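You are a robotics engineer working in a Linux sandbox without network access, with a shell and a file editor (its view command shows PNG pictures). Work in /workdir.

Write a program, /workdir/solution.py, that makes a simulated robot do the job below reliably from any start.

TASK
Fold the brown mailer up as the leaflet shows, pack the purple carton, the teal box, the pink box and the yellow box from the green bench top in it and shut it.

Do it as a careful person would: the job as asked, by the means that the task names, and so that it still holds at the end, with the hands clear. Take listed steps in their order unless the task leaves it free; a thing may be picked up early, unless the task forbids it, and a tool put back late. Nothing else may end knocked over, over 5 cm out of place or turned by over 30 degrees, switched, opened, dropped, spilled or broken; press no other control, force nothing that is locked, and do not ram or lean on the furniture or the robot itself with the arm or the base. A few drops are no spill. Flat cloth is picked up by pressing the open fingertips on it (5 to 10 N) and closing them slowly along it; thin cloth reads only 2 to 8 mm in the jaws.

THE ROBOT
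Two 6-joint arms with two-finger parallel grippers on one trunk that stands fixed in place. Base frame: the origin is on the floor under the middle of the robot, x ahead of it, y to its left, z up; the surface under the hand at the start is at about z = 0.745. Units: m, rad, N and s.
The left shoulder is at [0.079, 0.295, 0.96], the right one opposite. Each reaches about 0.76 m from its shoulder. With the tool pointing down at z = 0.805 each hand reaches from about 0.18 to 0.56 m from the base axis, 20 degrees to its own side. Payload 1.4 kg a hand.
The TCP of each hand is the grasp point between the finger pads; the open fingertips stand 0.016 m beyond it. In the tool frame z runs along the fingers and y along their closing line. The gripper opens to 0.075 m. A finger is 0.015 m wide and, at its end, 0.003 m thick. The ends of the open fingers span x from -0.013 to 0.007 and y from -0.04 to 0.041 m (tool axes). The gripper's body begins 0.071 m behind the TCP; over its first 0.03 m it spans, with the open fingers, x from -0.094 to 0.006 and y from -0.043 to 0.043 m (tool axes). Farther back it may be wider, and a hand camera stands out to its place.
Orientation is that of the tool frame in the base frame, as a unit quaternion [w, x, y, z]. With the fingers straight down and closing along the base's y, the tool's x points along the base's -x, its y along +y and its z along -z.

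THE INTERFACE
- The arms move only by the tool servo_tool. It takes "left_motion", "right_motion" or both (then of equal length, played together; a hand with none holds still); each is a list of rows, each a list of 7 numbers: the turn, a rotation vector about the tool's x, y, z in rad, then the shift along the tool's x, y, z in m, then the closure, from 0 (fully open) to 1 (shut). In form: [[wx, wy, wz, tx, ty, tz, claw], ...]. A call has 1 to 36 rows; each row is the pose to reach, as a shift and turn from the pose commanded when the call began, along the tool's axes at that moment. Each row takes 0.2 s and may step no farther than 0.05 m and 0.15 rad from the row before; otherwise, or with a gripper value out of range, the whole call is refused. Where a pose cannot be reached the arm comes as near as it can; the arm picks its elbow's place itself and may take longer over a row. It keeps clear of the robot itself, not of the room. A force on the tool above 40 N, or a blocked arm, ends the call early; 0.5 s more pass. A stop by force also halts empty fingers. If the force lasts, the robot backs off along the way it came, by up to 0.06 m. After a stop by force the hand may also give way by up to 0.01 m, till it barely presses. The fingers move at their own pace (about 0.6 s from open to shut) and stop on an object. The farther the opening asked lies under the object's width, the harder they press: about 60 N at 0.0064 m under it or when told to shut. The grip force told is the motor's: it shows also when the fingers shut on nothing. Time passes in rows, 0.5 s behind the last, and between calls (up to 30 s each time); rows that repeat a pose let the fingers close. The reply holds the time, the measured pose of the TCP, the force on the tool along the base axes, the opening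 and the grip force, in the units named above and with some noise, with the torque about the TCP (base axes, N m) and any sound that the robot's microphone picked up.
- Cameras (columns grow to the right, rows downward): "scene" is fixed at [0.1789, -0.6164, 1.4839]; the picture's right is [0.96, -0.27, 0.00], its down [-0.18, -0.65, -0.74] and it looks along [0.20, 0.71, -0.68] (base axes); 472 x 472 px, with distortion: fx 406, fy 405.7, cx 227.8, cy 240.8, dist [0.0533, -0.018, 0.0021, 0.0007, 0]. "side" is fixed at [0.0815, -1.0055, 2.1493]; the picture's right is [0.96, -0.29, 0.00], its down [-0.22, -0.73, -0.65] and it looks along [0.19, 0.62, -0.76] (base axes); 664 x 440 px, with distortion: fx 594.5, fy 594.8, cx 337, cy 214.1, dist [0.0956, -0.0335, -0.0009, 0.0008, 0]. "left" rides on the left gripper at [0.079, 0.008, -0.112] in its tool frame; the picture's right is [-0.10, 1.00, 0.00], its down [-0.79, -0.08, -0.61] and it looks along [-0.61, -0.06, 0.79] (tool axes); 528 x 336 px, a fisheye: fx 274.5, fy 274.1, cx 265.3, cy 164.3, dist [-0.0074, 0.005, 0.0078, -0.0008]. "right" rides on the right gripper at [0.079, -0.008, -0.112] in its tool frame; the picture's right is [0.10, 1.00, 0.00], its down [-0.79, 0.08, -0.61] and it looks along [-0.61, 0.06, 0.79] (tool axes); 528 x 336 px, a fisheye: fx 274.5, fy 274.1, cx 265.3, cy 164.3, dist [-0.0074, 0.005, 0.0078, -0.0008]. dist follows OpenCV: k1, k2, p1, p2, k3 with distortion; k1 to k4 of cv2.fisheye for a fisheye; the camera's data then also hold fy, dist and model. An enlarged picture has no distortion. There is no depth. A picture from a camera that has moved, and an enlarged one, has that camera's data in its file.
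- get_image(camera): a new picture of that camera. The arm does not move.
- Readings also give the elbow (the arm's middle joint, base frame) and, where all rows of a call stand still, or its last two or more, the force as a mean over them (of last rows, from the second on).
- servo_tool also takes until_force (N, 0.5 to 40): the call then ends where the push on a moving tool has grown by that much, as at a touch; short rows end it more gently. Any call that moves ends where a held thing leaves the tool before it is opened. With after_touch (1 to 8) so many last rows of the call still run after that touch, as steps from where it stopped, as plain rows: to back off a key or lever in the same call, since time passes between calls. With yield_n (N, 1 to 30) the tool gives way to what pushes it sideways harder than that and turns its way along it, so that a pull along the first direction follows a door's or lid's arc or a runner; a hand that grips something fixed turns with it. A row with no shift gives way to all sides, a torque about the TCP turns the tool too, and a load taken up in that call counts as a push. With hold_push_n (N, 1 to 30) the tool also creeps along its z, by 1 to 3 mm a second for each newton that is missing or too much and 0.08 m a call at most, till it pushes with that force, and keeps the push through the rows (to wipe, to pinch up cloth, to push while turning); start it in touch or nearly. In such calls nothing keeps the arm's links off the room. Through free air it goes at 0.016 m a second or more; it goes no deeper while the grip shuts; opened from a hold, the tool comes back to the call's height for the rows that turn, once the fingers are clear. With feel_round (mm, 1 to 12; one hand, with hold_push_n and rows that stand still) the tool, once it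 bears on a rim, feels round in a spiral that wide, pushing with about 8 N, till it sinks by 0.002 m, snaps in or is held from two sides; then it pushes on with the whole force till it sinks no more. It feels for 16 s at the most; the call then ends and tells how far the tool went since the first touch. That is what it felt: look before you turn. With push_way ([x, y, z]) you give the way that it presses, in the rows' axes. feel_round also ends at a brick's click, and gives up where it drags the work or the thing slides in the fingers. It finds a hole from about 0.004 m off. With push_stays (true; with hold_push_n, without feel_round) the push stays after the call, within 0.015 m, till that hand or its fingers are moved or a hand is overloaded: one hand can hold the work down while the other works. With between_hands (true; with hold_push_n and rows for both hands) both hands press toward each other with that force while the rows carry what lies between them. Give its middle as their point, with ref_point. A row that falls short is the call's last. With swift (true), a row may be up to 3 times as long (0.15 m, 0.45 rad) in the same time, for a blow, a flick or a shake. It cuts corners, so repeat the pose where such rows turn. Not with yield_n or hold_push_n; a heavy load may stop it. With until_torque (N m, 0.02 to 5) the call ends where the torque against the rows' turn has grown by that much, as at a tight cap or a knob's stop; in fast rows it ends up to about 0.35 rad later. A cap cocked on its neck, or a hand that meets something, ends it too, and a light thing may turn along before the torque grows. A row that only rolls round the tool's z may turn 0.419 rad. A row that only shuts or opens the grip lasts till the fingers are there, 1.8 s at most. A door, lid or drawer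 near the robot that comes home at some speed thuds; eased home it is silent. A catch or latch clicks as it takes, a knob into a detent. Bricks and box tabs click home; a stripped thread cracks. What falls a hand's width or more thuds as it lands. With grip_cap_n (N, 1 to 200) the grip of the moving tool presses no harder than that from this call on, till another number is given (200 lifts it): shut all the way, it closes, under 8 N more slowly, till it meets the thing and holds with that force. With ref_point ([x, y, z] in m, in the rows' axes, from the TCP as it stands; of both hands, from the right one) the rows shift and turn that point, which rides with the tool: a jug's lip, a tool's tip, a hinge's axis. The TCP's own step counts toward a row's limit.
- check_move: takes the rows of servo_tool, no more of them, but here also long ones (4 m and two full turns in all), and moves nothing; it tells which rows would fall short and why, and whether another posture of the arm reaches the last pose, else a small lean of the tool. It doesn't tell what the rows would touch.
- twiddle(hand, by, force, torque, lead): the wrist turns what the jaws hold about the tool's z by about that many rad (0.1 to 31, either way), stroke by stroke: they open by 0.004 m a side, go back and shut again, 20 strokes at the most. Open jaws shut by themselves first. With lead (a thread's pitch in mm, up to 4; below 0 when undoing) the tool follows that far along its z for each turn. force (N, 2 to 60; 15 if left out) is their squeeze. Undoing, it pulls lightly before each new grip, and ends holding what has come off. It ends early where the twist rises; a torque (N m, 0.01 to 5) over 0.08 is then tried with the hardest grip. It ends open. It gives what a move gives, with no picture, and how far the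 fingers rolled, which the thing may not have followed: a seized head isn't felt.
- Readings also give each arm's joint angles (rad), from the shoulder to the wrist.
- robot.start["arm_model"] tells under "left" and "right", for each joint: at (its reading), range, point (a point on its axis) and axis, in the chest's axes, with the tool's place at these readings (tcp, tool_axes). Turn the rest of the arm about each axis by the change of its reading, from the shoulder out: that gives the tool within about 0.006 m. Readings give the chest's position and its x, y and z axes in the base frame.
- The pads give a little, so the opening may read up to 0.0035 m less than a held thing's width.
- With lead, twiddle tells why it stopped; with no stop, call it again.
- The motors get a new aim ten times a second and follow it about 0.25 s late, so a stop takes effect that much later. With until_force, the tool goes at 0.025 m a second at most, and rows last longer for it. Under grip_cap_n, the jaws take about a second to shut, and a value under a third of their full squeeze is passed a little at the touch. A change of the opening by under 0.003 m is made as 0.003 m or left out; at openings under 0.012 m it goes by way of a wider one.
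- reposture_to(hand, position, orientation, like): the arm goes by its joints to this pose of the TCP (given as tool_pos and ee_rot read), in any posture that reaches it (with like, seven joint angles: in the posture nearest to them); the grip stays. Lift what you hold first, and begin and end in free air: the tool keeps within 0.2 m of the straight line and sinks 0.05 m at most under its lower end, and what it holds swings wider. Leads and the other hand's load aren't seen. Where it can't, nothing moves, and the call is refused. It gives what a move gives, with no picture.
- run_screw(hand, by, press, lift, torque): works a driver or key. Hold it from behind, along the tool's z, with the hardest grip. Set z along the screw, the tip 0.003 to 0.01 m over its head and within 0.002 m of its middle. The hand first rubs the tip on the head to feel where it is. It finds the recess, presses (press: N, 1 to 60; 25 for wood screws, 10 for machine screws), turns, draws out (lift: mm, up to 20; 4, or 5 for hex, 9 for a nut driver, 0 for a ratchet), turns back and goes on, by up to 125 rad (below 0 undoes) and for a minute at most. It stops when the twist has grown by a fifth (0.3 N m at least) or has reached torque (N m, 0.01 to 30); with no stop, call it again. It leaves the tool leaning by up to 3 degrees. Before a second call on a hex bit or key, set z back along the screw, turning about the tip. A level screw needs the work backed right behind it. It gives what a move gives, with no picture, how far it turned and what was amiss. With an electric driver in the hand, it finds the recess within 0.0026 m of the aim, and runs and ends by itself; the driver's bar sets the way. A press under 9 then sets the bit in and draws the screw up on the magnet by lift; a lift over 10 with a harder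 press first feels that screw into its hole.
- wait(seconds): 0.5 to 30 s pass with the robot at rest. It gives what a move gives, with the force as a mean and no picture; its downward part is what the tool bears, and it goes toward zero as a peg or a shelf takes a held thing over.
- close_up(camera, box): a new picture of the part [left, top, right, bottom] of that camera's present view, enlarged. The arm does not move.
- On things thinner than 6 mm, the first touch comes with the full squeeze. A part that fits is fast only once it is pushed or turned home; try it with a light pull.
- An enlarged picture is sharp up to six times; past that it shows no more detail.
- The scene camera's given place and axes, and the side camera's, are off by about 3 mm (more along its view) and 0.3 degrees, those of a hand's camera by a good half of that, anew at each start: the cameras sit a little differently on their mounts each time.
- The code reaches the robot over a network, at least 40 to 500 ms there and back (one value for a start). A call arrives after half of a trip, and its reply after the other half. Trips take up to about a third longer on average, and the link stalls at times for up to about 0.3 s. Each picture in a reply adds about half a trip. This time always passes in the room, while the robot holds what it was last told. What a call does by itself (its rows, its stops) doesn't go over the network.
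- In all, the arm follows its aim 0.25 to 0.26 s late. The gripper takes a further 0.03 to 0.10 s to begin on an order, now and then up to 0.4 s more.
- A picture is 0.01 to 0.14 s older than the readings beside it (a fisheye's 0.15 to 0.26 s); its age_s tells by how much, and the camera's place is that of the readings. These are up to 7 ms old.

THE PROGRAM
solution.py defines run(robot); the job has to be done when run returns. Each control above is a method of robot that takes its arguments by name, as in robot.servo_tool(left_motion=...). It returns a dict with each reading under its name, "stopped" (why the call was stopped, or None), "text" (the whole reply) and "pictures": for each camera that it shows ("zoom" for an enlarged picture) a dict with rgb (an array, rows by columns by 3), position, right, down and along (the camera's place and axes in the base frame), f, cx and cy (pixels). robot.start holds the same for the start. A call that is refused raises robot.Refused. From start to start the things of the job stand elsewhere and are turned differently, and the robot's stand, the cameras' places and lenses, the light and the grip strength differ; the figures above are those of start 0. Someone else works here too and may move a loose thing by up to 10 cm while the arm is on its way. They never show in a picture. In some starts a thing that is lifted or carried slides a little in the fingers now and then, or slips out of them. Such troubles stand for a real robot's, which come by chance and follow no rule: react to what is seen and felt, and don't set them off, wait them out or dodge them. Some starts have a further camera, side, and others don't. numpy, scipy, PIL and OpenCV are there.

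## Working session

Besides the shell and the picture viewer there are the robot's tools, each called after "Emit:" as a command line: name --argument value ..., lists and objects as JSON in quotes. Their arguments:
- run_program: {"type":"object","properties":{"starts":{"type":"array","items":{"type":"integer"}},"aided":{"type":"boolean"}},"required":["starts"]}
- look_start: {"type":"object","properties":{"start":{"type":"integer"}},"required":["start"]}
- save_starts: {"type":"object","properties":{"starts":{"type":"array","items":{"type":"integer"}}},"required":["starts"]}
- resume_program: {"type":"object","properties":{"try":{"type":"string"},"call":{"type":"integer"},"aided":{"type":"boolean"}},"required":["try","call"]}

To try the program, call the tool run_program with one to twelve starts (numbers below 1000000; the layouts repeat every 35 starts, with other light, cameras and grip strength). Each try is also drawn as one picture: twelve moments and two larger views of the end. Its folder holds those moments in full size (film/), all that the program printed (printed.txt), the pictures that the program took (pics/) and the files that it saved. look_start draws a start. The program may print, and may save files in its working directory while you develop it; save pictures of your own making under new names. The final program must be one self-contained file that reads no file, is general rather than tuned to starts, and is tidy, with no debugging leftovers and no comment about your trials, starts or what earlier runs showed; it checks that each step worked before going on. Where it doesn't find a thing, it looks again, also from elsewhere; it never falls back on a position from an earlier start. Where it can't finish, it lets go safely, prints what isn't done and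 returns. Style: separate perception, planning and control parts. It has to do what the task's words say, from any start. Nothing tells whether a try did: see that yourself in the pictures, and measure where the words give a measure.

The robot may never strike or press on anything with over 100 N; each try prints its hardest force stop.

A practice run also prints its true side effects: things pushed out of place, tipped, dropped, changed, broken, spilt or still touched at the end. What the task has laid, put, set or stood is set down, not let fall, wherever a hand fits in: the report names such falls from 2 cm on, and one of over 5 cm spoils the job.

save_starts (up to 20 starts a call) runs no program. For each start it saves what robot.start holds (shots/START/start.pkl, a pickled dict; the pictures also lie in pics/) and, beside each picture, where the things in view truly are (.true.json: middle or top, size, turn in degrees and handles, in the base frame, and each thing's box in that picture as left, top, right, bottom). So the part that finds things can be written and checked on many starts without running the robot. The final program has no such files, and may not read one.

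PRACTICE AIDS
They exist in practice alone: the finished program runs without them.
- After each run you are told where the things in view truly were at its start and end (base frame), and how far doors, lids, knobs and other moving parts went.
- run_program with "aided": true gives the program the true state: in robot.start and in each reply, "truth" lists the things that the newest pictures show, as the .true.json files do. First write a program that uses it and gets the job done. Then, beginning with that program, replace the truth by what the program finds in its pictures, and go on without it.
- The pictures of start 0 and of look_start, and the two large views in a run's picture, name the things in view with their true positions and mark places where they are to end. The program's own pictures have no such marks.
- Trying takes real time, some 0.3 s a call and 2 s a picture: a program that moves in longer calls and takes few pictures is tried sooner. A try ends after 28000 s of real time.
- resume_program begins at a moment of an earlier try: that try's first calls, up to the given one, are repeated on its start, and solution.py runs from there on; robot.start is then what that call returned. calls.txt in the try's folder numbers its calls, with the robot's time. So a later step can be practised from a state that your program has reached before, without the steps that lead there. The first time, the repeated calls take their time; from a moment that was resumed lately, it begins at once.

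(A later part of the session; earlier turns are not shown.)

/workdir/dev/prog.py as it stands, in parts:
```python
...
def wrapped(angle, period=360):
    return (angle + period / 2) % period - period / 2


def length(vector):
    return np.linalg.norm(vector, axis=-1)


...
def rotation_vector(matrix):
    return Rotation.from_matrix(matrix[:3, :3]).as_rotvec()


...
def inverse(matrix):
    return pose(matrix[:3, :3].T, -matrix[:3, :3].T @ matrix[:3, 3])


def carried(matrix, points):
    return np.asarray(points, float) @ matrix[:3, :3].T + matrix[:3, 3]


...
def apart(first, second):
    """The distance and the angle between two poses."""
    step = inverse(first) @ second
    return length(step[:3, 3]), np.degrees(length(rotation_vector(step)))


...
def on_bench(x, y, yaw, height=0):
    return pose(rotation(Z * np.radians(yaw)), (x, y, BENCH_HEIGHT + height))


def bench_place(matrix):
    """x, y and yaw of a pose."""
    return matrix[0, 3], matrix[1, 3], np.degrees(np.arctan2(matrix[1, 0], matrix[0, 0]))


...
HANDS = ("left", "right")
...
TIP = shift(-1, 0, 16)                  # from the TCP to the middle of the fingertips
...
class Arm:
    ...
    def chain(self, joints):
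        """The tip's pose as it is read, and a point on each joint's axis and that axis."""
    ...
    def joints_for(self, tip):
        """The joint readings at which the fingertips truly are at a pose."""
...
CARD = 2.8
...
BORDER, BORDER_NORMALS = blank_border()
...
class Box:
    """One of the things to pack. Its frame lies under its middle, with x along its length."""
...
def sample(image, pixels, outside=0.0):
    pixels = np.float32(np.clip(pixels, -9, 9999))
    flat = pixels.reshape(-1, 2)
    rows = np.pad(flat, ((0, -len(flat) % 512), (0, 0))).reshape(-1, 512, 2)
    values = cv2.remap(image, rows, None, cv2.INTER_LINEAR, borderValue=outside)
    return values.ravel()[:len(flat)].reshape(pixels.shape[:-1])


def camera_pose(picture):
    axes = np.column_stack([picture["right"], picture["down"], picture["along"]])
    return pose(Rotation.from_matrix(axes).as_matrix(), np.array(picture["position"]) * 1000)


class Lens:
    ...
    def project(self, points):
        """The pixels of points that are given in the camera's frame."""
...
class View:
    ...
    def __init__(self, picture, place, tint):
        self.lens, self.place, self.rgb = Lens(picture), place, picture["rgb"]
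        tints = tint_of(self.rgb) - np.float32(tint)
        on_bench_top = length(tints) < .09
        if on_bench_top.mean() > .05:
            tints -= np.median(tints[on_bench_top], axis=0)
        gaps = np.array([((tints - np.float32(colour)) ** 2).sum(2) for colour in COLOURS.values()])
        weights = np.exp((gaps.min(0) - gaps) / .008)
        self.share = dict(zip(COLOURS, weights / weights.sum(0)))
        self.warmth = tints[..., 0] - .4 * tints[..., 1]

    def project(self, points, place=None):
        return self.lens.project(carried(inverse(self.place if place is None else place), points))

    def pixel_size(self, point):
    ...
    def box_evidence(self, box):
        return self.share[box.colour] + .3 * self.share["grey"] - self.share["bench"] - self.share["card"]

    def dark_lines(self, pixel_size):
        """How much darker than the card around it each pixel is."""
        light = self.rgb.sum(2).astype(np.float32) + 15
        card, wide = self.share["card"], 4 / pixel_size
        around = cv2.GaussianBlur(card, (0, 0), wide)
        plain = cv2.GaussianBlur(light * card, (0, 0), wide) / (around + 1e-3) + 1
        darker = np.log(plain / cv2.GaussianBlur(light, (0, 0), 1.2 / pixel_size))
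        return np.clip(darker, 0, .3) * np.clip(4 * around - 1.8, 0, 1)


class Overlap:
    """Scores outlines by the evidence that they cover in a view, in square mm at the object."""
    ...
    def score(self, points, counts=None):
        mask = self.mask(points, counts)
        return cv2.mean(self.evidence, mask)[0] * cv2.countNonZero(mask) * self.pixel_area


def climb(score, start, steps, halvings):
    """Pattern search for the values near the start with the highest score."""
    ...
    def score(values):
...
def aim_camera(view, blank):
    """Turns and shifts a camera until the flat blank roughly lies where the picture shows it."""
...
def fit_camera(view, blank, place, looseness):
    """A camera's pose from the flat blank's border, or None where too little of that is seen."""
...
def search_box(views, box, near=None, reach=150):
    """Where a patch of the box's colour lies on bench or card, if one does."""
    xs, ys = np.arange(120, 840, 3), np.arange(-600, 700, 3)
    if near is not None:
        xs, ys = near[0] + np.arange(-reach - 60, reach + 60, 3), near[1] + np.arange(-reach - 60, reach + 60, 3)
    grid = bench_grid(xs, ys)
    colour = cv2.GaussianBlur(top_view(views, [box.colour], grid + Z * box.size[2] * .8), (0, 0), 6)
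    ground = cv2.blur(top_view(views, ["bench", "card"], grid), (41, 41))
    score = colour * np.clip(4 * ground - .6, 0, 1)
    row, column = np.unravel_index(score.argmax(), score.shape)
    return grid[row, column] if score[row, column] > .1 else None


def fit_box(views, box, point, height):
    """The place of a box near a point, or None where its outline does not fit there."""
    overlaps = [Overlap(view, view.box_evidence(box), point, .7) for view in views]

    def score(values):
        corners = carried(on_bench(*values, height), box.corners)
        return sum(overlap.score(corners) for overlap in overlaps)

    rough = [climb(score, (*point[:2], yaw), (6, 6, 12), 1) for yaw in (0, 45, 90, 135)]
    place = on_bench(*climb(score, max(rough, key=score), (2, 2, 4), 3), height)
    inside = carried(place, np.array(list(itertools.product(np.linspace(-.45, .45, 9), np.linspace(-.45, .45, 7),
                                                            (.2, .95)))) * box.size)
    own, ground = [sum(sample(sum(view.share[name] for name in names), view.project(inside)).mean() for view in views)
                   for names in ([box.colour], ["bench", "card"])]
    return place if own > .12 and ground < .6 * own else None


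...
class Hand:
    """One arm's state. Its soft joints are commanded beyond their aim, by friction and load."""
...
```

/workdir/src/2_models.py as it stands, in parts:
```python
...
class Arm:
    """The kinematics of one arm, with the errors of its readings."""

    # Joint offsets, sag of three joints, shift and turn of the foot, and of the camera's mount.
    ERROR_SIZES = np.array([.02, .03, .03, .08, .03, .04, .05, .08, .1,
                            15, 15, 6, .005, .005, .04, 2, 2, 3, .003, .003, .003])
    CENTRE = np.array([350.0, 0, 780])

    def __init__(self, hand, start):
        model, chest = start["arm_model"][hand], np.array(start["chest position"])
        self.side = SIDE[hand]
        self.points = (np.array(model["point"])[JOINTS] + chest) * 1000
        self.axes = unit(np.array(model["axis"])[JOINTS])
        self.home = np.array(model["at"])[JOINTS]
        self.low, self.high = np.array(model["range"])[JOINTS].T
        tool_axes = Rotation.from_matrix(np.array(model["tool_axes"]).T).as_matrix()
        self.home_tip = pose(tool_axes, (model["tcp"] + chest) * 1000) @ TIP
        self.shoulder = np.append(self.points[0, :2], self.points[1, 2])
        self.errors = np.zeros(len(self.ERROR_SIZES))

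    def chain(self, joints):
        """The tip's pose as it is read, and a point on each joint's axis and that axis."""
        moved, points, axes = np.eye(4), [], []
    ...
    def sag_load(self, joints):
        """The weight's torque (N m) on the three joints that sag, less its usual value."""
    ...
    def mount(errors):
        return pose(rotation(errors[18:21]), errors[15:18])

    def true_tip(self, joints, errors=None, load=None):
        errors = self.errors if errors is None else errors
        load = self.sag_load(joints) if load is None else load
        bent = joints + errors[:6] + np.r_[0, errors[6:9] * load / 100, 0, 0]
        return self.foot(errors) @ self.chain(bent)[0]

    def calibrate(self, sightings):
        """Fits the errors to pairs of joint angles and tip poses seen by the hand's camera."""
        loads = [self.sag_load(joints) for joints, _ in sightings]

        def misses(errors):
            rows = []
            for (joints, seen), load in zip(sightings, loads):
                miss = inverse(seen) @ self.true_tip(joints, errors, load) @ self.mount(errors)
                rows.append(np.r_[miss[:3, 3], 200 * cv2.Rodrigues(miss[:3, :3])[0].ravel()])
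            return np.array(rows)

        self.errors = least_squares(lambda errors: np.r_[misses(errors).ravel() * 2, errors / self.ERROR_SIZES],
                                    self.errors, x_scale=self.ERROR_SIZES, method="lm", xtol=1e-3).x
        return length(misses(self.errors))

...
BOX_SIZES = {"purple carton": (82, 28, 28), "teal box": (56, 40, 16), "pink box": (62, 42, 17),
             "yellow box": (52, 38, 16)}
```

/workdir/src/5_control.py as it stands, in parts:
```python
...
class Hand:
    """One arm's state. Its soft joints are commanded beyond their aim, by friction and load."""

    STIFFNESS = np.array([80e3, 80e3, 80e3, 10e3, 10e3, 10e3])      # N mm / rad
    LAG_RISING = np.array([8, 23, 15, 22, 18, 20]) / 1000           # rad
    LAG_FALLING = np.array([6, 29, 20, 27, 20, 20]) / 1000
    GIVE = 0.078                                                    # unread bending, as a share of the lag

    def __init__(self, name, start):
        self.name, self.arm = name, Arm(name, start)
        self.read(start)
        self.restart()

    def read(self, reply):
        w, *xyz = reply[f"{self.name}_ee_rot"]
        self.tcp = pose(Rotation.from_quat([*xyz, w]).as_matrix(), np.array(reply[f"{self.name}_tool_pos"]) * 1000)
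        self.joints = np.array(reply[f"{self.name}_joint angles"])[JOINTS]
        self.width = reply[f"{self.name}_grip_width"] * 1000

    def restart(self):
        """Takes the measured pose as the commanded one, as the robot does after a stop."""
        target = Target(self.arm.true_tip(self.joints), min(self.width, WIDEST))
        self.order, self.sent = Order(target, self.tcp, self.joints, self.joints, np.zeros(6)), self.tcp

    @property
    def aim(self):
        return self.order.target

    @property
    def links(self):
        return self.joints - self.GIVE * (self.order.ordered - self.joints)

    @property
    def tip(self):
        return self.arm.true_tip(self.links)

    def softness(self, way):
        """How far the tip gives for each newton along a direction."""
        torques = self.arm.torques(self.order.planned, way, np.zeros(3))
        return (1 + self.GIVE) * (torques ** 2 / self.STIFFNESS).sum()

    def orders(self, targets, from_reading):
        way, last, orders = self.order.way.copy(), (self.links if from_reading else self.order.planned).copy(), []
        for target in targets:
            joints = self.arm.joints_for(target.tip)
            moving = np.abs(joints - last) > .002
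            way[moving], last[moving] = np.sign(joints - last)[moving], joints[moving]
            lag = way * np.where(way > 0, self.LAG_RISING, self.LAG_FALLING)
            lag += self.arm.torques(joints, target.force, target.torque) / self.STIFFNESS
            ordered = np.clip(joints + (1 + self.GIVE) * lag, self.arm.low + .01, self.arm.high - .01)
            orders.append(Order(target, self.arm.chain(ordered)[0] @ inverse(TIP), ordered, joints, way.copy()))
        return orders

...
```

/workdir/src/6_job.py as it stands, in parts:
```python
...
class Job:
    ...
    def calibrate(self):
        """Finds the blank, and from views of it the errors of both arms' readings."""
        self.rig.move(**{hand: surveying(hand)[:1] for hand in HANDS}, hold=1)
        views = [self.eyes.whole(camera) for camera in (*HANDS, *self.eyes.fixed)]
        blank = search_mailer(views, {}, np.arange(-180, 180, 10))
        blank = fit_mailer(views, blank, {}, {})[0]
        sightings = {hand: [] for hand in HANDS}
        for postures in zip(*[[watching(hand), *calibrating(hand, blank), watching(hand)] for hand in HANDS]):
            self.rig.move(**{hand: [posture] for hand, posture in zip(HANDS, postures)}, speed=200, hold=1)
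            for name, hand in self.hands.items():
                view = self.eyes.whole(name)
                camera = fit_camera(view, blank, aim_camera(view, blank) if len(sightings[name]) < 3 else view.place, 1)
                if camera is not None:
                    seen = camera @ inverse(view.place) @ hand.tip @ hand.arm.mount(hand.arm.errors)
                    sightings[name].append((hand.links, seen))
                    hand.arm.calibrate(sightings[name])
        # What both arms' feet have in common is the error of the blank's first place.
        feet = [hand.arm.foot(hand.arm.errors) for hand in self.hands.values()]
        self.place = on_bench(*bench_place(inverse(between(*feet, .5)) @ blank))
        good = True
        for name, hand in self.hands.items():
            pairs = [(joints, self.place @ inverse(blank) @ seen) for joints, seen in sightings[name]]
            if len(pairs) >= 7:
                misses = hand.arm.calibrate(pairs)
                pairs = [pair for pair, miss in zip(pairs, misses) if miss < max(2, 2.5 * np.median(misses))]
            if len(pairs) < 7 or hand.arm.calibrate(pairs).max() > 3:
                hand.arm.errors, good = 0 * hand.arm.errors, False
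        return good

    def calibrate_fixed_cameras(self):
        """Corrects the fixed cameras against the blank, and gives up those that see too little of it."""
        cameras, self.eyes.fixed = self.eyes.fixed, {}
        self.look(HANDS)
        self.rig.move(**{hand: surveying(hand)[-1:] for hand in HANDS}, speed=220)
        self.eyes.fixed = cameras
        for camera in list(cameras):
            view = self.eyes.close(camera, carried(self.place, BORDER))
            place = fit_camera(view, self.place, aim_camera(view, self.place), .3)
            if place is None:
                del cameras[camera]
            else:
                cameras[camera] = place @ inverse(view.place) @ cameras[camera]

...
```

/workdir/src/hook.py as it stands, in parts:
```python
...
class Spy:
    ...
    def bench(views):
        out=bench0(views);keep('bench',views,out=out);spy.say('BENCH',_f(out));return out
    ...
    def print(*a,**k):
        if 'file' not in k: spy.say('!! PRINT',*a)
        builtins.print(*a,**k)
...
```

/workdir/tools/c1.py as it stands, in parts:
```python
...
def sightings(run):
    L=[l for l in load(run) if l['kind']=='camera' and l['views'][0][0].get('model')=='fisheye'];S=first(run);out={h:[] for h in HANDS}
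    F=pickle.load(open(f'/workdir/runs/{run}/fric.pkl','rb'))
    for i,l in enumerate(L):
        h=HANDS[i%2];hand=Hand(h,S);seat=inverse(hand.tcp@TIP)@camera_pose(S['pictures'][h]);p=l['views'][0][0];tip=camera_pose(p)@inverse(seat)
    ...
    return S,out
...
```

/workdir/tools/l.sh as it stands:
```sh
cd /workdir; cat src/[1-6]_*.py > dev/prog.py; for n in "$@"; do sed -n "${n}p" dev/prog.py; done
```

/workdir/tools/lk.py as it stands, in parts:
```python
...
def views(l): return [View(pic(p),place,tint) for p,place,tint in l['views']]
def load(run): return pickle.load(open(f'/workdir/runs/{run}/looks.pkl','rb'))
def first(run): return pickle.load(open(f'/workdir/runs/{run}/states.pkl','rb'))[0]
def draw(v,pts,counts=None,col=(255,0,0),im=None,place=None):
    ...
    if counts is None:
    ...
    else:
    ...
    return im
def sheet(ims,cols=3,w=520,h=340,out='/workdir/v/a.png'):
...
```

```bash
cd /workdir; python3 - <<'E'
import re
def sub(f,a,b,n=1):
    s=open(f).read();assert s.count(a)>=1,(f,a);open(f,'w').write(s.replace(a,b) if n==0 else s.replace(a,b,n))
f='src/2_models.py'
sub(f,'''    # Joint offsets, sag of three joints, shift and turn of the foot, and of the camera's mount.
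    ERROR_SIZES = np.array([.02, .03, .03, .08, .03, .04, .05, .08, .1,
                            15, 15, 6, .005, .005, .04, 2, 2, 3, .003, .003, .003])
''','''    # Joint offsets, sag of three joints, shift and turn of the foot and of the camera's mount, and play.
    ERROR_SIZES = np.array([.02, .03, .03, .08, .03, .04, .05, .08, .1,
                            15, 15, 6, .005, .005, .04, 2, 2, 3, .003, .003, .003, .004, .002, .006])
    GIVE = 0.078                                                    # unread bending, as a share of the lag
    PLAY_LAG = np.array([4, 12, 10, 12, 12, 12]) / 1000             # the lag that takes up the play
''')
sub(f,'''        self.errors = np.zeros(len(self.ERROR_SIZES))

''','''        self.errors = np.zeros(len(self.ERROR_SIZES))
        self.left_limit = np.inf

''')
sub(f,'''    def true_tip(self, joints, errors=None, load=None):''','''    def unread(self, lag, errors=None):
        """How far the links trail their readings, when these trail their orders by a lag."""
        errors = self.errors if errors is None else errors
        return self.GIVE * lag + errors[[21, 22, 22, 23, 23, 23]] * np.clip(lag / self.PLAY_LAG, -1, 1)

    def true_tip(self, joints, errors=None, load=None):''')
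sub(f,'''        """Fits the errors to pairs of joint angles and tip poses seen by the hand's camera."""
        loads = [self.sag_load(joints) for joints, _ in sightings]
''','''        """Fits the errors to sightings: joint readings, their lag, and the tip's pose as its camera saw it."""
        loads = [self.sag_load(joints) for joints, _, _ in sightings]
''')
sub(f,'''            for (joints, seen), load in zip(sightings, loads):
                miss = inverse(seen) @ self.true_tip(joints, errors, load) @ self.mount(errors)
''','''            for (joints, lag, seen), load in zip(sightings, loads):
                miss = inverse(seen) @ self.true_tip(joints - self.unread(lag, errors), errors, load) @ self.mount(errors)
''')
f='src/5_control.py'
sub(f,'''    GIVE = 0.078                                                    # unread bending, as a share of the lag
''','')
sub(f,'''    @property
    def links(self):
        return self.joints - self.GIVE * (self.order.ordered - self.joints)
''','''    @property
    def lag(self):
        return self.order.ordered - self.joints

    @property
    def links(self):
        return self.joints - self.arm.unread(self.lag)
''')
sub(f,'(1 + self.GIVE) * (torques','(1 + Arm.GIVE) * (torques')
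sub(f,'joints + (1 + self.GIVE) * lag, self','joints + lag + self.arm.unread(lag), self')
f='src/6_job.py'
s=open(f).read();a=s.index("        # What both arms' feet");b=s.index("    def calibrate_fixed_cameras")
s=s[:a]+'''        self.place, good = blank, True
        for name, hand in self.hands.items():
            kept = sightings[name]
            if len(kept) >= 7:
                misses = hand.arm.calibrate(kept)
                kept = list(itertools.compress(kept, misses < max(2.5, 2.5 * np.median(misses))))
            if len(kept) < 7 or hand.arm.calibrate(kept).max() > 6:
                hand.arm.errors, good = 0 * hand.arm.errors, False
        return good

'''+s[b:]
s=s.replace("sightings[name].append((hand.links, seen))","sightings[name].append((hand.joints, hand.lag, seen))")
open(f,'w').write(s)
E
cat > tools/ed.py <<'E'
def sub(f,a,b,n=1):
    f='/workdir/src/'+{1:'1_geometry',2:'2_models',3:'3_perception',4:'4_planning',5:'5_control',6:'6_job',7:'hook'}[f]+'.py'
    s=open(f).read();assert s.count(a)>=1,(f,a);assert n==0 or s.count(a)==n,(s.count(a),a);open(f,'w').write(s.replace(a,b))
def cut(f,a,b,new):
    f='/workdir/src/'+{1:'1_geometry',2:'2_models',3:'3_perception',4:'4_planning',5:'5_control',6:'6_job',7:'hook'}[f]+'.py'
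    s=open(f).read();assert s.count(a)==1,(s.count(a),a);i=s.index(a);j=s.index(b,i+1) if b else len(s);open(f,'w').write(s[:i]+new+s[j:])
E
sh tools/l.sh; python3 - <<'E'
import sys; sys.path.insert(0,'tools')
from lk import *
ims=[]
for run in ('068_start19','068_start24'):
    L=load(run);l=[l for l in L if l['kind']=='bench'][0];V=views(l);things=L[-1]['things'] if 0 else [x for x in L if x['kind']=='box'][0]['things']
    for name in BOX_SIZES:
        t=things[name];P=l['offset']@on_bench(t['centre'][0]*1000,t['centre'][1]*1000,t['yaw']+90);c=name.split()[0]
        best=sorted(V,key=lambda v:length(v.place[:3,3]-P[:3,3])+1e4*(not(10<v.project(P[:3,3])[0]<518 and 10<v.project(P[:3,3])[1]<250)))[:2]
        for v in best:
            u=v.project(P[:3,3]).astype(int);sl=np.s_[max(0,u[1]-45):u[1]+45,max(0,u[0]-60):u[0]+60]
            ims+=[v.rgb[sl],np.uint8(255*np.dstack([v.share[c],v.share['bench']*.5,v.share['grey']+v.share['floor']]))[sl]]
sheet([cv2.resize(i,None,fx=2,fy=2) for i in ims if i.size],8,240,180)
E
```

```text
(no output)
```

View /workdir/v/a.png

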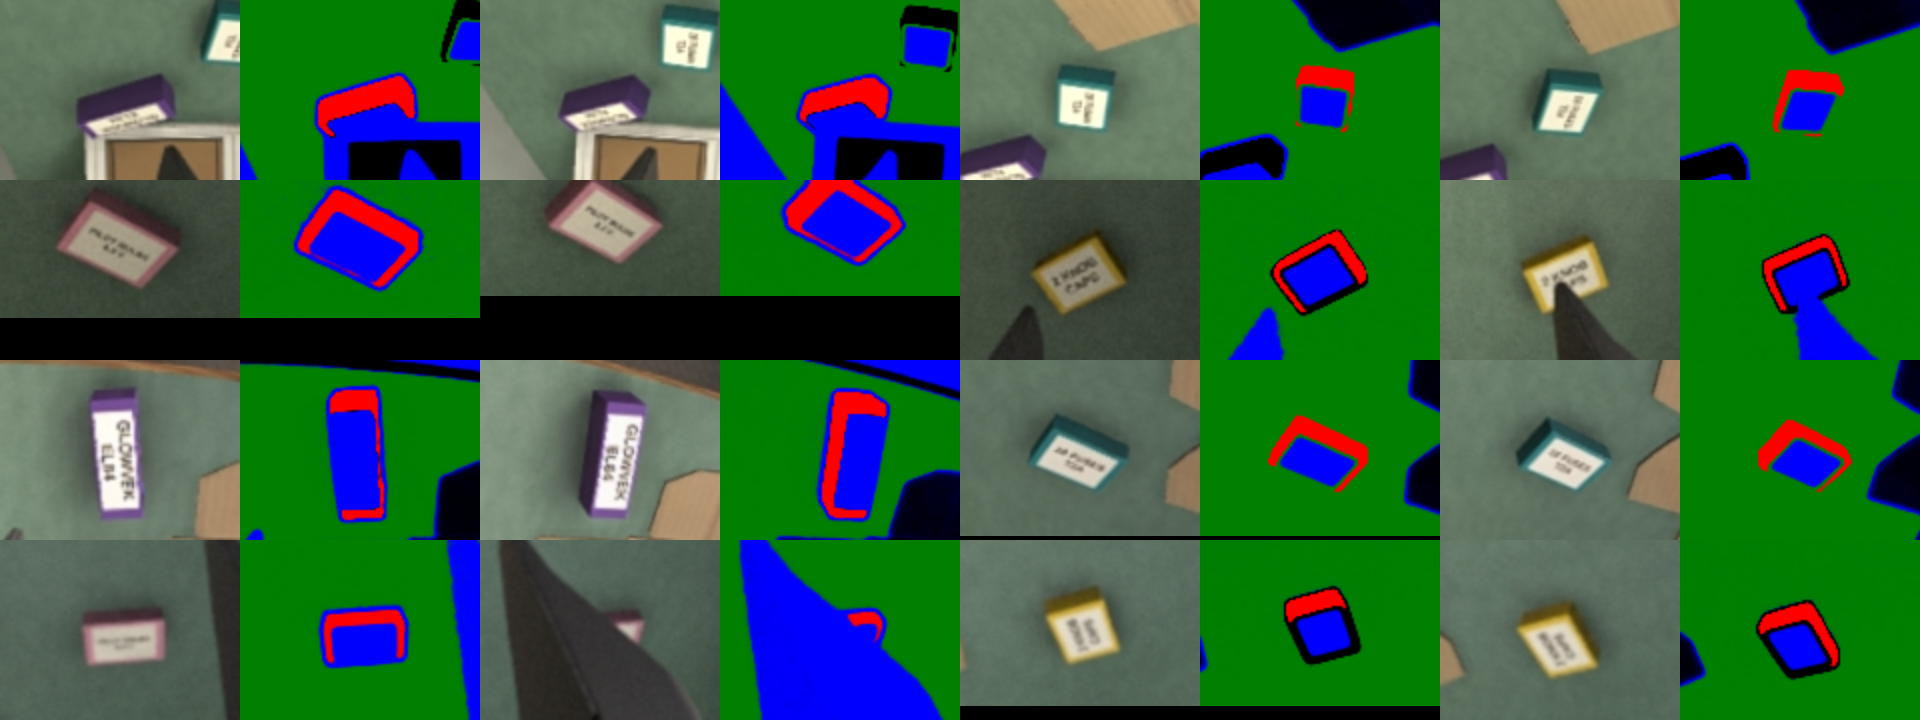

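```bash
cd /workdir; python3 - <<'E'
import sys; sys.path.insert(0,'tools')
from ed import *
sub(3,'''        self.warmth = tints[..., 0] - .4 * tints[..., 1]
''','''        self.warmth = tints[..., 0] - .4 * tints[..., 1]
        self.light = self.rgb.sum(2).astype(np.float32) + 15
        usual = np.average(self.light, weights=self.share["bench"] + 1e-3)
        self.share["label"] = (self.share["grey"] + self.share["floor"]) * np.clip(4 * self.light / usual - 4, 0, 1)
''')
sub(3,'''        return self.share[box.colour] + .3 * self.share["grey"] - self.share["bench"] - self.share["card"]
''','''        """Yellow looks like card where it blurs into its label or the bench."""
        share = self.share
        own = share[box.colour]
        if box.colour == "yellow":
            own = own + (share["card"] + share["wood"]) * (cv2.GaussianBlur(share["card"], (0, 0), 4) < .55)
        return np.clip(2 * own + 1.7 * share["label"] + .7 * (share["grey"] + share["floor"]), 0, 2) - \\
            np.clip(1 - .3 * (share["grey"] + share["floor"]), 0, 1)
''')
sub(3,'''        light = self.rgb.sum(2).astype(np.float32) + 15
        card, wide = self.share["card"], 4 / pixel_size
''','''        light, card, wide = self.light, self.share["card"], 4 / pixel_size
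''')
cut(3,'    inside = carried(place, np.array(list(itertools.product(np.linspace(-.45',None,'''    inside = carried(place, np.array(list(itertools.product(np.linspace(-.48, .48, 13), np.linspace(-.48, .48, 9),
                                                            (.2, .95)))) * box.size)
    pixels = [view.project(inside) for view in views]
    own = max(sample(view.share[box.colour], where).mean() for view, where in zip(views, pixels))
    match = max(sample(image, where, -1).mean() for image, where in zip(evidence, pixels))
    fit_box.q = own, match
    return place if own > .06 and match > .45 else None
''')
sub(3,'''    overlaps = [Overlap(view, view.box_evidence(box), point, .7) for view in views]
''','''    evidence = [view.box_evidence(box) for view in views]
    overlaps = [Overlap(view, image, point, .7) for view, image in zip(views, evidence)]
''')
sub(3,"    return grid[row, column] if score[row, column] > .1 else None","    search_box.q = score[row, column]\n    return grid[row, column] if score[row, column] > .04 else None")
E
cat > tools/b1.py <<'E'
from lk import *
import prog,time
def test(run,show=False):
    out=[]
    for l in load(run):
        if l['kind']!='box' or l['name'] not in l['things']: continue
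        V=views(l);b=Box(l['name'],BOX_SIZES[l['name']]);t=l['things'][l['name']];T=l['offset']@on_bench(t['centre'][0]*1000,t['centre'][1]*1000,t['yaw']+90)
        t0=time.time();p=search_box(V,b,l['near']);prog.fit_box.q=(0,0);P=None if p is None else fit_box(V,b,p,0 if t['centre'][2]*1000-745-b.size[2]/2<1.5 else CARD)
        d=None if P is None else bench_place(inverse(T)@P)
        out.append(f"{run[4:]} #{l['n']} {b.colour[:2]} v{len(V)} s{search_box.q:.2f} {np.nan if p is None else length((p-T[:3,3])[:2]):.0f} own {fit_box.q[0]:.2f} m {fit_box.q[1]:.2f} "+('NONE' if d is None else f'{d[0]:.1f} {d[1]:.1f} {wrapped(d[2],180):.1f}')+f' {time.time()-t0:.1f}s')
    return out
if __name__=='__main__':
    for r in sys.argv[1:]: print('\n'.join(test(r)))
E
sh tools/l.sh; cd tools; python3 b1.py 068_start19 068_start24
```

```text
start19 #53 pu v8 s0.83 36 own 0.55 m 1.02 2.9 7.2 -3.1 0.3s
start19 #53 te v8 s0.74 38 own 0.37 m 0.85 -0.1 2.2 2.9 0.3s
start19 #53 pi v8 s0.66 35 own 0.37 m 1.17 -0.0 0.7 -0.6 0.3s
start19 #53 ye v8 s0.43 31 own 0.24 m 1.14 -0.7 2.2 2.4 0.2s
start19 #55 ye v1 s0.22 20 own 0.35 m 1.16 -1.7 3.1 0.4 0.0s
start19 #64 ye v1 s0.12 18 own 0.18 m 0.46 0.7 2.9 0.9 0.0s
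start19 #66 ye v1 s0.21 22 own 0.00 m 1.28 NONE 0.0s
start19 #77 ye v1 s0.21 23 own 0.00 m 1.20 NONE 0.0s
start19 #88 ye v1 s0.21 22 own 0.01 m 1.14 NONE 0.0s
start19 #99 ye v1 s0.21 23 own 0.02 m 1.18 NONE 0.0s
start19 #110 ye v1 s0.21 22 own 0.00 m 1.14 NONE 0.0s
start24 #53 pu v8 s0.62 25 own 0.48 m 1.12 -2.5 0.5 1.2 0.3s
start24 #53 te v8 s0.67 35 own 0.33 m 0.80 -0.6 2.9 -0.3 0.3s
start24 #53 pi v8 s0.53 42 own 0.26 m 1.15 -0.2 0.2 -1.8 0.3s
start24 #53 ye v8 s0.58 33 own 0.28 m 1.13 2.9 0.0 3.2 0.2s
start24 #55 pi v1 s0.24 26 own 0.36 m 1.18 0.5 1.5 -0.3 0.0s
start24 #64 ye v1 s0.26 23 own 0.34 m 1.11 -0.6 1.3 1.2 0.0s
start24 #74 pu v1 s0.24 39 own 0.34 m 1.13 -3.0 1.8 0.2 0.0s
start24 #82 pu v1 s0.22 36 own 0.19 m 0.90 2.4 0.3 0.2 0.0s
start24 #90 te v1 s0.40 36 own 0.24 m 1.14 44.6 -30.6 -0.8 0.0s
start24 #100 te v1 s0.24 25 own 0.17 m 0.88 4.1 -3.6 -2.8 0.0s
```

```bash
cd /workdir; grep -n "BOX" runs/068_start24/log.txt | tail -4; python3 - <<'E'
import sys; sys.path.insert(0,'tools')
from ed import *
cut(3,'''        """Yellow looks like card where''','    def dark_lines','''        """For the box's colour and its white label, neutral where fingers may hide it, else against."""
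        share = self.share
        own, dull = share[box.colour], share["grey"] + share["floor"]
        if box.colour == "yellow":      # blurred into label or bench, it looks like a thin line of card
            own = own + .7 * (share["card"] + share["wood"]) * (cv2.GaussianBlur(share["card"], (0, 0), 4) < .55)
        return 2.3 * own + dull + .4 * share["label"] - 1

''')
sub(3,"own > .06 and match > .45","own > .08 and match > .2")
sub(3,'''    rough = [climb(score, (*point[:2], yaw), (6, 6, 12), 1) for yaw in (0, 45, 90, 135)]
    place = on_bench(*climb(score, max(rough, key=score), (2, 2, 4), 3), height)
''','''    trials = itertools.product(point[0] + np.arange(-36, 37, 12), point[1] + np.arange(-36, 37, 12), (0, 45, 90, 135))
    rough = [climb(score, trial, (6, 6, 12), 1) for trial in sorted(trials, key=score)[-5:]]
    place = on_bench(*climb(score, max(rough, key=score), (2, 2, 4), 3), height)
''')
E
sh tools/l.sh; cd tools; python3 b1.py 068_start19 068_start24
```

```text
82:#74 132s BOX purple True (318 -220 8) d(-2.1 1.2 0.2) 
90:#82 154s BOX purple True (366 13 -60) d(1.3 -0.2 0.2) 
98:#90 178s BOX teal True (661 -186 60) d(44.5 -34.1 -0.8) !! OFF
108:#100 203s BOX teal False   !! OFF
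start19 #53 pu v8 s0.83 36 own 0.63 m 0.93 -0.7 3.4 1.9 0.4s
start19 #53 te v8 s0.74 38 own 0.38 m 0.49 -3.0 1.3 3.9 0.4s
start19 #53 pi v8 s0.66 35 own 0.36 m 0.71 -1.5 1.2 -1.1 0.4s
start19 #53 ye v8 s0.43 31 own 0.28 m 0.65 0.9 2.9 2.4 0.4s
start19 #55 ye v1 s0.22 20 own 0.32 m 0.70 -1.8 2.1 0.9 0.0s
start19 #64 ye v1 s0.12 18 own 0.18 m 0.11 NONE 0.0s
start19 #66 ye v1 s0.21 22 own 0.36 m 0.73 0.1 3.4 0.4 0.0s
start19 #77 ye v1 s0.21 23 own 0.35 m 0.72 0.9 3.3 -0.1 0.1s
start19 #88 ye v1 s0.21 22 own 0.35 m 0.72 -0.0 4.4 0.4 0.0s
start19 #99 ye v1 s0.21 23 own 0.36 m 0.72 0.9 3.4 -0.1 0.0s
start19 #110 ye v1 s0.21 22 own 0.34 m 0.71 0.1 2.7 0.4 0.0s
start24 #53 pu v8 s0.62 25 own 0.48 m 0.74 -2.4 0.8 -0.3 0.4s
start24 #53 te v8 s0.67 35 own 0.34 m 0.46 -0.6 3.4 -9.8 0.4s
start24 #53 pi v8 s0.53 42 own 0.26 m 0.60 -0.2 0.2 -1.8 0.4s
start24 #53 ye v8 s0.58 33 own 0.28 m 0.68 2.9 0.0 3.2 0.4s
start24 #55 pi v1 s0.24 26 own 0.35 m 0.70 0.8 1.0 1.2 0.0s
start24 #64 ye v1 s0.26 23 own 0.38 m 0.73 -0.1 2.1 1.2 0.0s
start24 #74 pu v1 s0.24 39 own 0.33 m 0.66 -2.8 1.8 1.2 0.0s
start24 #82 pu v1 s0.22 36 own 0.22 m 0.44 2.5 -1.5 -0.8 0.0s
start24 #90 te v1 s0.40 36 own 0.33 m 0.63 42.9 -27.6 2.2 0.0s
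start24 #100 te v1 s0.24 25 own 0.21 m 0.34 2.5 -2.4 -4.8 0.0s
```

```bash
cd /workdir; sed -n 96,112p runs/068_start24/log.txt | cut -c1-150; python3 - <<'E'
import sys; sys.path.insert(0,'tools')
from lk import *
ims=[]
for run,ns in (('068_start24',(82,90,100)),('068_start19',(64,))):
  for l in load(run):
    if l['kind']=='box' and l['n'] in ns:
        V=views(l);v=V[0];b=Box(l['name'],BOX_SIZES[l['name']]);t=l['things'][l['name']];T=l['offset']@on_bench(t['centre'][0]*1000,t['centre'][1]*1000,t['yaw']+90)
        P=fit_box(V,b,search_box(V,b,l['near']),3*(l['n']in(82,100)))
        im=draw(v,carried(T,b.corners));im=im if P is None else draw(v,carried(P,b.corners),im=im,col=(0,0,255))
        ims+=[im,np.uint8(np.clip(v.box_evidence(b)*100+100,0,255))[...,None].repeat(3,2)]
sheet(ims,4,480,306)
E
```

```text
#88 174s park l(-281 -123 180)e(4 3 1) | 
#89 178s travel r(233 147 85)e(-0 4 5) | 
#90 178s BOX teal True (661 -186 60) d(44.5 -34.1 -0.8) !! OFF
#91 181s transfer r(206 164 6)e(-1 1 2) | 
#92 182s transfer r(206 164 6)e(-0 3 -1) | 
#93 184s transfer r(206 164 6)e(1 1 -3) | 
#94 188s transfer r(206 164 6)e(1 -1 -3)w39.2 | te(623 -200 8 -31 0)
#95 192s transfer r(-27 -65 21)e(-6 -1 4)w39.2 | te(397 23 34 -134 2)
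#96 194s set_down r(-27 -65 5)e(1 -4 2)F(0 0 -2)w39.2 | te(388 10 11 -136 0)
#97 196s set_down r(-51 -86 84)e(-4 -1 1) | M(461 -5 2 -87 0)
#98 199s park r(249 -149 180)e(-0 5 -1) | 
#99 203s travel l(-49 -85 87)e(1 -2 0) | 
#100 203s BOX teal False   !! OFF
#101 206s transfer l(-20 -64 9)e(1 -2 2) | 
#102 207s transfer l(-20 -64 9)e(1 1 3) | 
#103 208s transfer l(-20 -64 9)e(1 0 1) | 
#104 213s transfer l(-20 -64 9)e(0 -0 1)w38.7 | 
```

View /workdir/v/a.png

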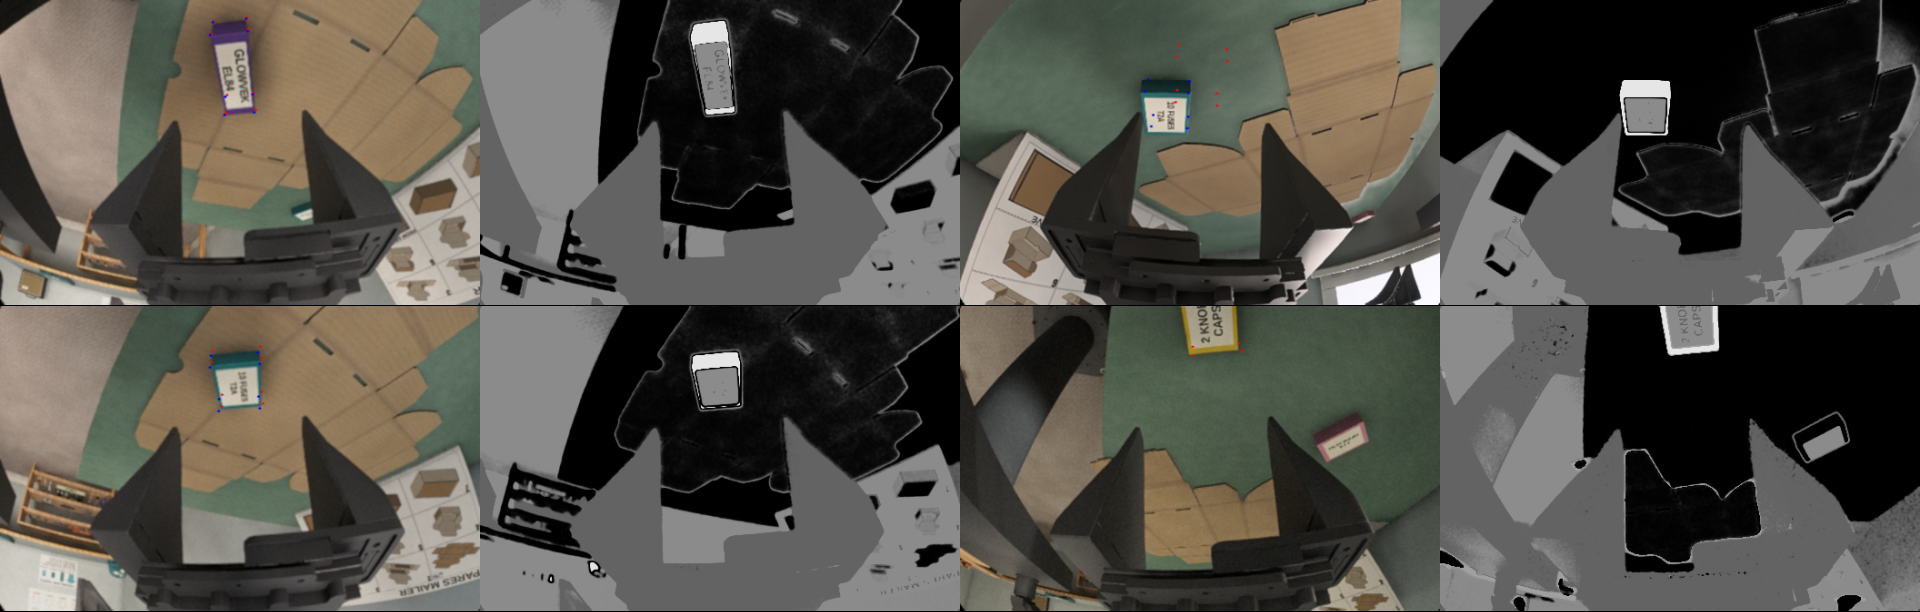

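```bash
cd /workdir; grep -n "te(" runs/068_start24/log.txt | cut -c1-220; grep -n "" runs/068_start24/calls.txt | sed -n 88,96p | cut -c1-200; cat runs/068_start24/pics/090_right.json | head -c 900; python3 - <<'E'
import sys; sys.path.insert(0,'tools')
from lk import *
ims=[]
for l in load('068_start24'):
    if l['kind']=='box' and l['name']=='teal box':
        print(l['n'],l['things']['teal box'],bench_place(l['offset']))
        if l['n']==90:
            v=views(l)[0];ims.append(draw(v,carried(l['mailer'],BORDER)))
sheet(ims,1,800,510)
E
```

```text
1:#0 0s == STEP find the mailer and the boxes | M(458 -6 1 -87 0) pu(341 -218 14 -82 0) te(630 -205 8 -29 0) pi(526 390 8 -1 0) ye(625 235 8 108 0)
102:#94 188s transfer r(206 164 6)e(1 -1 -3)w39.2 | te(623 -200 8 -31 0)
103:#95 192s transfer r(-27 -65 21)e(-6 -1 4)w39.2 | te(397 23 34 -134 2)
104:#96 194s set_down r(-27 -65 5)e(1 -4 2)F(0 0 -2)w39.2 | te(388 10 11 -136 0)
113:#105 218s transfer l(-442 168 45)e(-3 6 5)w38.7 | te(603 446 51 -75 2)
114:#106 220s set_down l(-442 168 6)e(-2 -3 1)F(0 0 -2)w38.7 | te(595 443 8 -75 1)
88:88 174.5 s servo_tool
89:89 177.8 s servo_tool
90:90 178.4 s get_image
91:91 181.1 s servo_tool
92:92 182.4 s servo_tool
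93:93 183.8 s servo_tool
94:94 187.9 s servo_tool
95:95 191.8 s servo_tool
96:96 193.6 s servo_tool
53 {'name': 'teal box', 'centre': [0.63, -0.205, 0.753], 'size': [0.04, 0.056, 0.016], 'yaw': -29.0, 'tilt': 0, 'foot_top_z': [0.745, 0.761]} (np.float64(-20.025559999680866), np.float64(-1.2985147834132178), np.float64(-0.18750309200688264))
90 {'name': 'teal box', 'centre': [0.63, -0.205, 0.753], 'size': [0.04, 0.056, 0.016], 'yaw': -29.0, 'tilt': 0, 'foot_top_z': [0.745, 0.761]} (np.float64(-20.025559999680866), np.float64(-1.2985147834132178), np.float64(-0.18750309200688264))
100 {'name': 'teal box', 'centre': [0.39, 0.012, 0.756], 'size': [0.04, 0.056, 0.016], 'yaw': -136.0, 'tilt': 0, 'foot_top_z': [0.748, 0.764]} (np.float64(-20.025559999680866), np.float64(-1.2985147834132178), np.float64(-0.18750309200688264))cat: runs/068_start24/pics/090_right.json: No such file or directory
```

View /workdir/v/a.png

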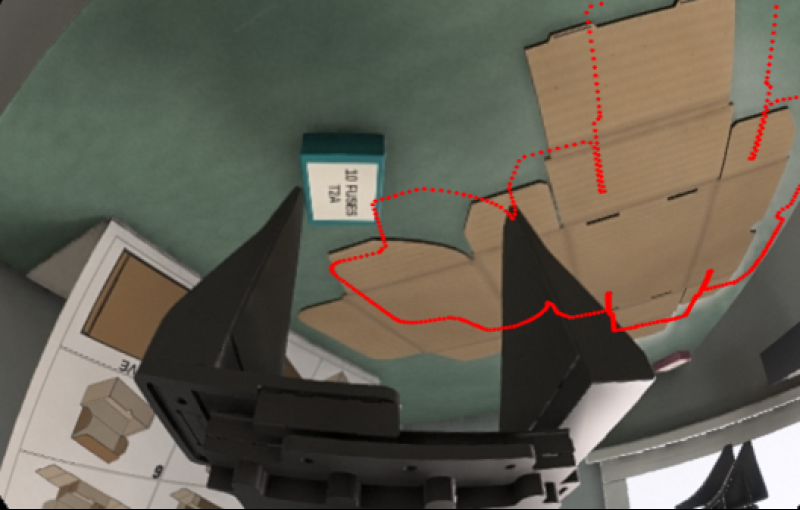

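```bash
cd /workdir; ls runs/068_start24/pics | tail -8 | tr '\n' ' '; python3 - <<'E'
import sys; sys.path.insert(0,'tools')
from lk import *
L=load('068_start24');F=pickle.load(open('runs/068_start24/fric.pkl','rb'))
for l in L:
    if l['kind']=='box' and len(l['views'])==1:
        p,place,_=l['views'][0];print(l['n'],{k:v for k,v in p.items() if k in('age_s','t')},camera_pose(p)[:3,3],place[:3,3],np.round(apart(place,camera_pose(p)),1))
print([k for k in p])
for f in F:
    if f[5]=='travel': print(f[0],(f[3]*57.3).round(),(f[2]*1000).round())
E
```

```text
092_right.json 092_right.png 102_left.json 102_left.png 113_right.json 113_right.png 125_left.json 125_left.png 55 {'age_s': 0.176} [537.2 506.1 947.4] [520.5 502.8 945.6] [17.1  1.4]
64 {'age_s': 0.206} [473.7 192.  920.8] [457.9 192.8 921.4] [15.9  1.4]
74 {'age_s': 0.202} [ 210.9 -230.1  943.2] [ 198.6 -241.8  946.8] [17.4  7.2]
82 {'age_s': 0.192} [335.9 116.2 953.9] [318.7 120.1 951.3] [17.8  1.7]
90 {'age_s': 0.184} [ 554.6 -337.6  924.3] [ 542.1 -346.5  918. ] [16.6  7.3]
100 {'age_s': 0.201} [287.2 120.6 923.7] [269.3 126.2 921.4] [18.9  1.4]
['position', 'right', 'down', 'along', 'f', 'cx', 'cy', 'fy', 'dist', 'model', 'age_s', 'png']
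left [ -12.   51.   60.   72.   79. -105.] [-11.  28. -18.  22. -16. -22.]
left [ 10.  55.  55.  50. 101.  25.] [  4.  27. -19.  21.  20. -13.]
right [ 20.  -0. 132.  30.  94.  12.] [  3.  11.  24. -30.  19.  21.]
left [ 41.  34.  86.  47.  87. -19.] [  3.  17.  -8. -27. -19. -17.]
right [  5.  59.  44.  56.  73. -54.] [ -5.  23.  -3.  21. -17. -20.]
left [ 41.  23. 107.  27.  89.  -4.] [  4.  24. -21. -29. -17. -19.]
```

```bash
cd /workdir; cat runs/068_start24/pics/092_right.json; echo; python3 - <<'E'
import sys; sys.path.insert(0,'tools')
from lk import *
L=load('068_start24');S,st=pickle.load(open('runs/068_start24/states.pkl','rb'))
l=[l for l in L if l['kind']=='box' and l['n']==90][0];v=views(l)[0]
P=aim_camera(v,l['mailer']);v2=views(l)[0];v2.place=P;P=aim_camera(v2,l['mailer']);Q=fit_camera(v,l['mailer'],P,3);Q=P if Q is None else Q
print('assumed',v.place[:3,3],'fit',Q[:3,3],'rot world',np.degrees(rotation_vector(Q@inverse(v.place))),Q is P)
h=Hand('right',S);seat=inverse(h.tcp@TIP)@camera_pose(S['pictures']['right']);a=h.arm;a.errors=st[53]['hands']['right'][0];a.errors=np.r_[a.errors,0,0,0];print(a.errors/Arm.ERROR_SIZES)
for X_ in (v.place,Q): print((a.joints_for(X_@inverse(seat))*57.3).round(1),(X_@inverse(seat))[:3,3])
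E
```

```text
{"position": [0.2109, -0.2301, 0.9432], "right": [-0.2185, 0.9756, -0.0218], "down": [0.532, 0.1378, 0.8354], "along": [0.8181, 0.1709, -0.5491], "f": 274.5, "cx": 265.3, "cy": 164.3, "fy": 274.1, "dist": [-0.0074, 0.005, 0.0078, -0.0008], "model": "fisheye", "age_s": 0.202}
assumed [ 542.1 -346.5  918. ] fit [ 519.7 -347.1  898.9] rot world [-0.5  4.7 -0.2] False
[-0.4 -0.1  0.6  1.4 -0.6 -0.1  1.1  1.2  2.1  0.7 -0.2 -0.5  0.  -1.  -0.1  0.5 -0.4  0.2 -0.9  0.5  0.   0.   0.   0. ]
[  5.4  59.1  45.   56.5  72.7 -54.2] [ 593.  -234.5  829.4]
[  5.5  56.8  54.6  53.9  72.8 -53.9] [ 563.4 -236.   805.4]
```

```bash
cd /workdir; python3 - <<'E'
import sys; sys.path.insert(0,'tools')
from lk import *
np.set_printoptions(precision=2)
for run in ('068_start24','068_start19','068_start0'):
  L=load(run);S=first(run);F=pickle.load(open(f'runs/{run}/fric.pkl','rb'))
  H={h:Hand(h,S) for h in HANDS};seat={h:inverse(H[h].arm.chain(H[h].joints)[0])@camera_pose(S['pictures'][h]) for h in HANDS}
  C=[(f[0],H[f[0]].arm.chain(f[3])[0]@seat[f[0]],f) for f in F if f[4]]
  out=[]
  for l in L:
    for p,place,_ in l['views']:
        if p.get('model')=='fisheye' and (len(l['views'])==1):
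            P=camera_pose(p);h,c,f=min(C,key=lambda c:apart(c[1],P)[0]+apart(c[1],P)[1]);d=apart(c,P);out.append(f"{l['n']}:{d[0]:.1f}/{d[1]:.1f}")
  print(run,*out[:34])
E
```

```text
068_start24 7:0.7/0.4 8:1.1/0.2 10:0.3/0.3 11:0.7/0.1 13:1.3/0.6 14:0.6/0.5 16:1.2/0.1 17:1.9/0.4 19:0.6/0.5 20:1.5/0.6 22:0.5/0.2 23:0.8/0.3 25:1.5/0.5 26:0.7/0.5 28:0.6/0.2 29:1.3/0.3 31:1.7/0.4 32:1.6/0.3 34:0.6/0.4 35:1.6/0.4 55:1.1/0.3 64:0.7/0.2 74:0.7/0.3 82:0.9/0.3 90:4.6/1.3 100:2.3/0.6
068_start19 7:0.8/0.4 8:1.6/0.3 10:0.6/0.3 11:0.9/0.5 13:0.4/0.2 14:2.1/0.5 16:0.2/0.2 17:1.9/0.3 19:0.7/0.1 20:0.7/0.8 22:0.5/0.2 23:0.9/0.5 25:1.0/0.2 26:0.8/0.5 28:0.8/0.2 29:1.3/0.2 31:1.2/0.3 32:1.7/0.6 34:0.9/0.2 35:0.4/0.3 55:0.6/0.1 64:1.0/0.2 66:0.6/0.1 77:0.4/0.1 88:0.7/0.2 99:0.2/0.6 110:0.5/0.3
068_start0 7:0.7/0.1 8:1.1/0.1 10:0.6/0.2 11:0.8/0.4 13:1.0/0.2 14:0.9/0.1 16:0.4/0.2 17:1.6/0.2 19:0.7/0.1 20:0.9/0.4 22:0.5/0.1 23:0.5/0.3 25:1.0/0.2 26:1.1/0.4 28:1.0/0.2 29:1.2/0.3 31:0.5/0.2 32:1.5/0.4 34:0.6/0.2 35:0.9/0.2 42:0.4/0.4 43:1.9/0.2 45:0.4/0.2 46:0.6/0.3 48:0.7/0.1 49:1.2/0.2 51:0.4/0.0 52:1.4/0.2 54:0.9/0.2 55:0.8/0.5 57:0.4/0.3 58:0.7/0.3 60:1.4/0.3 61:1.4/0.4
```

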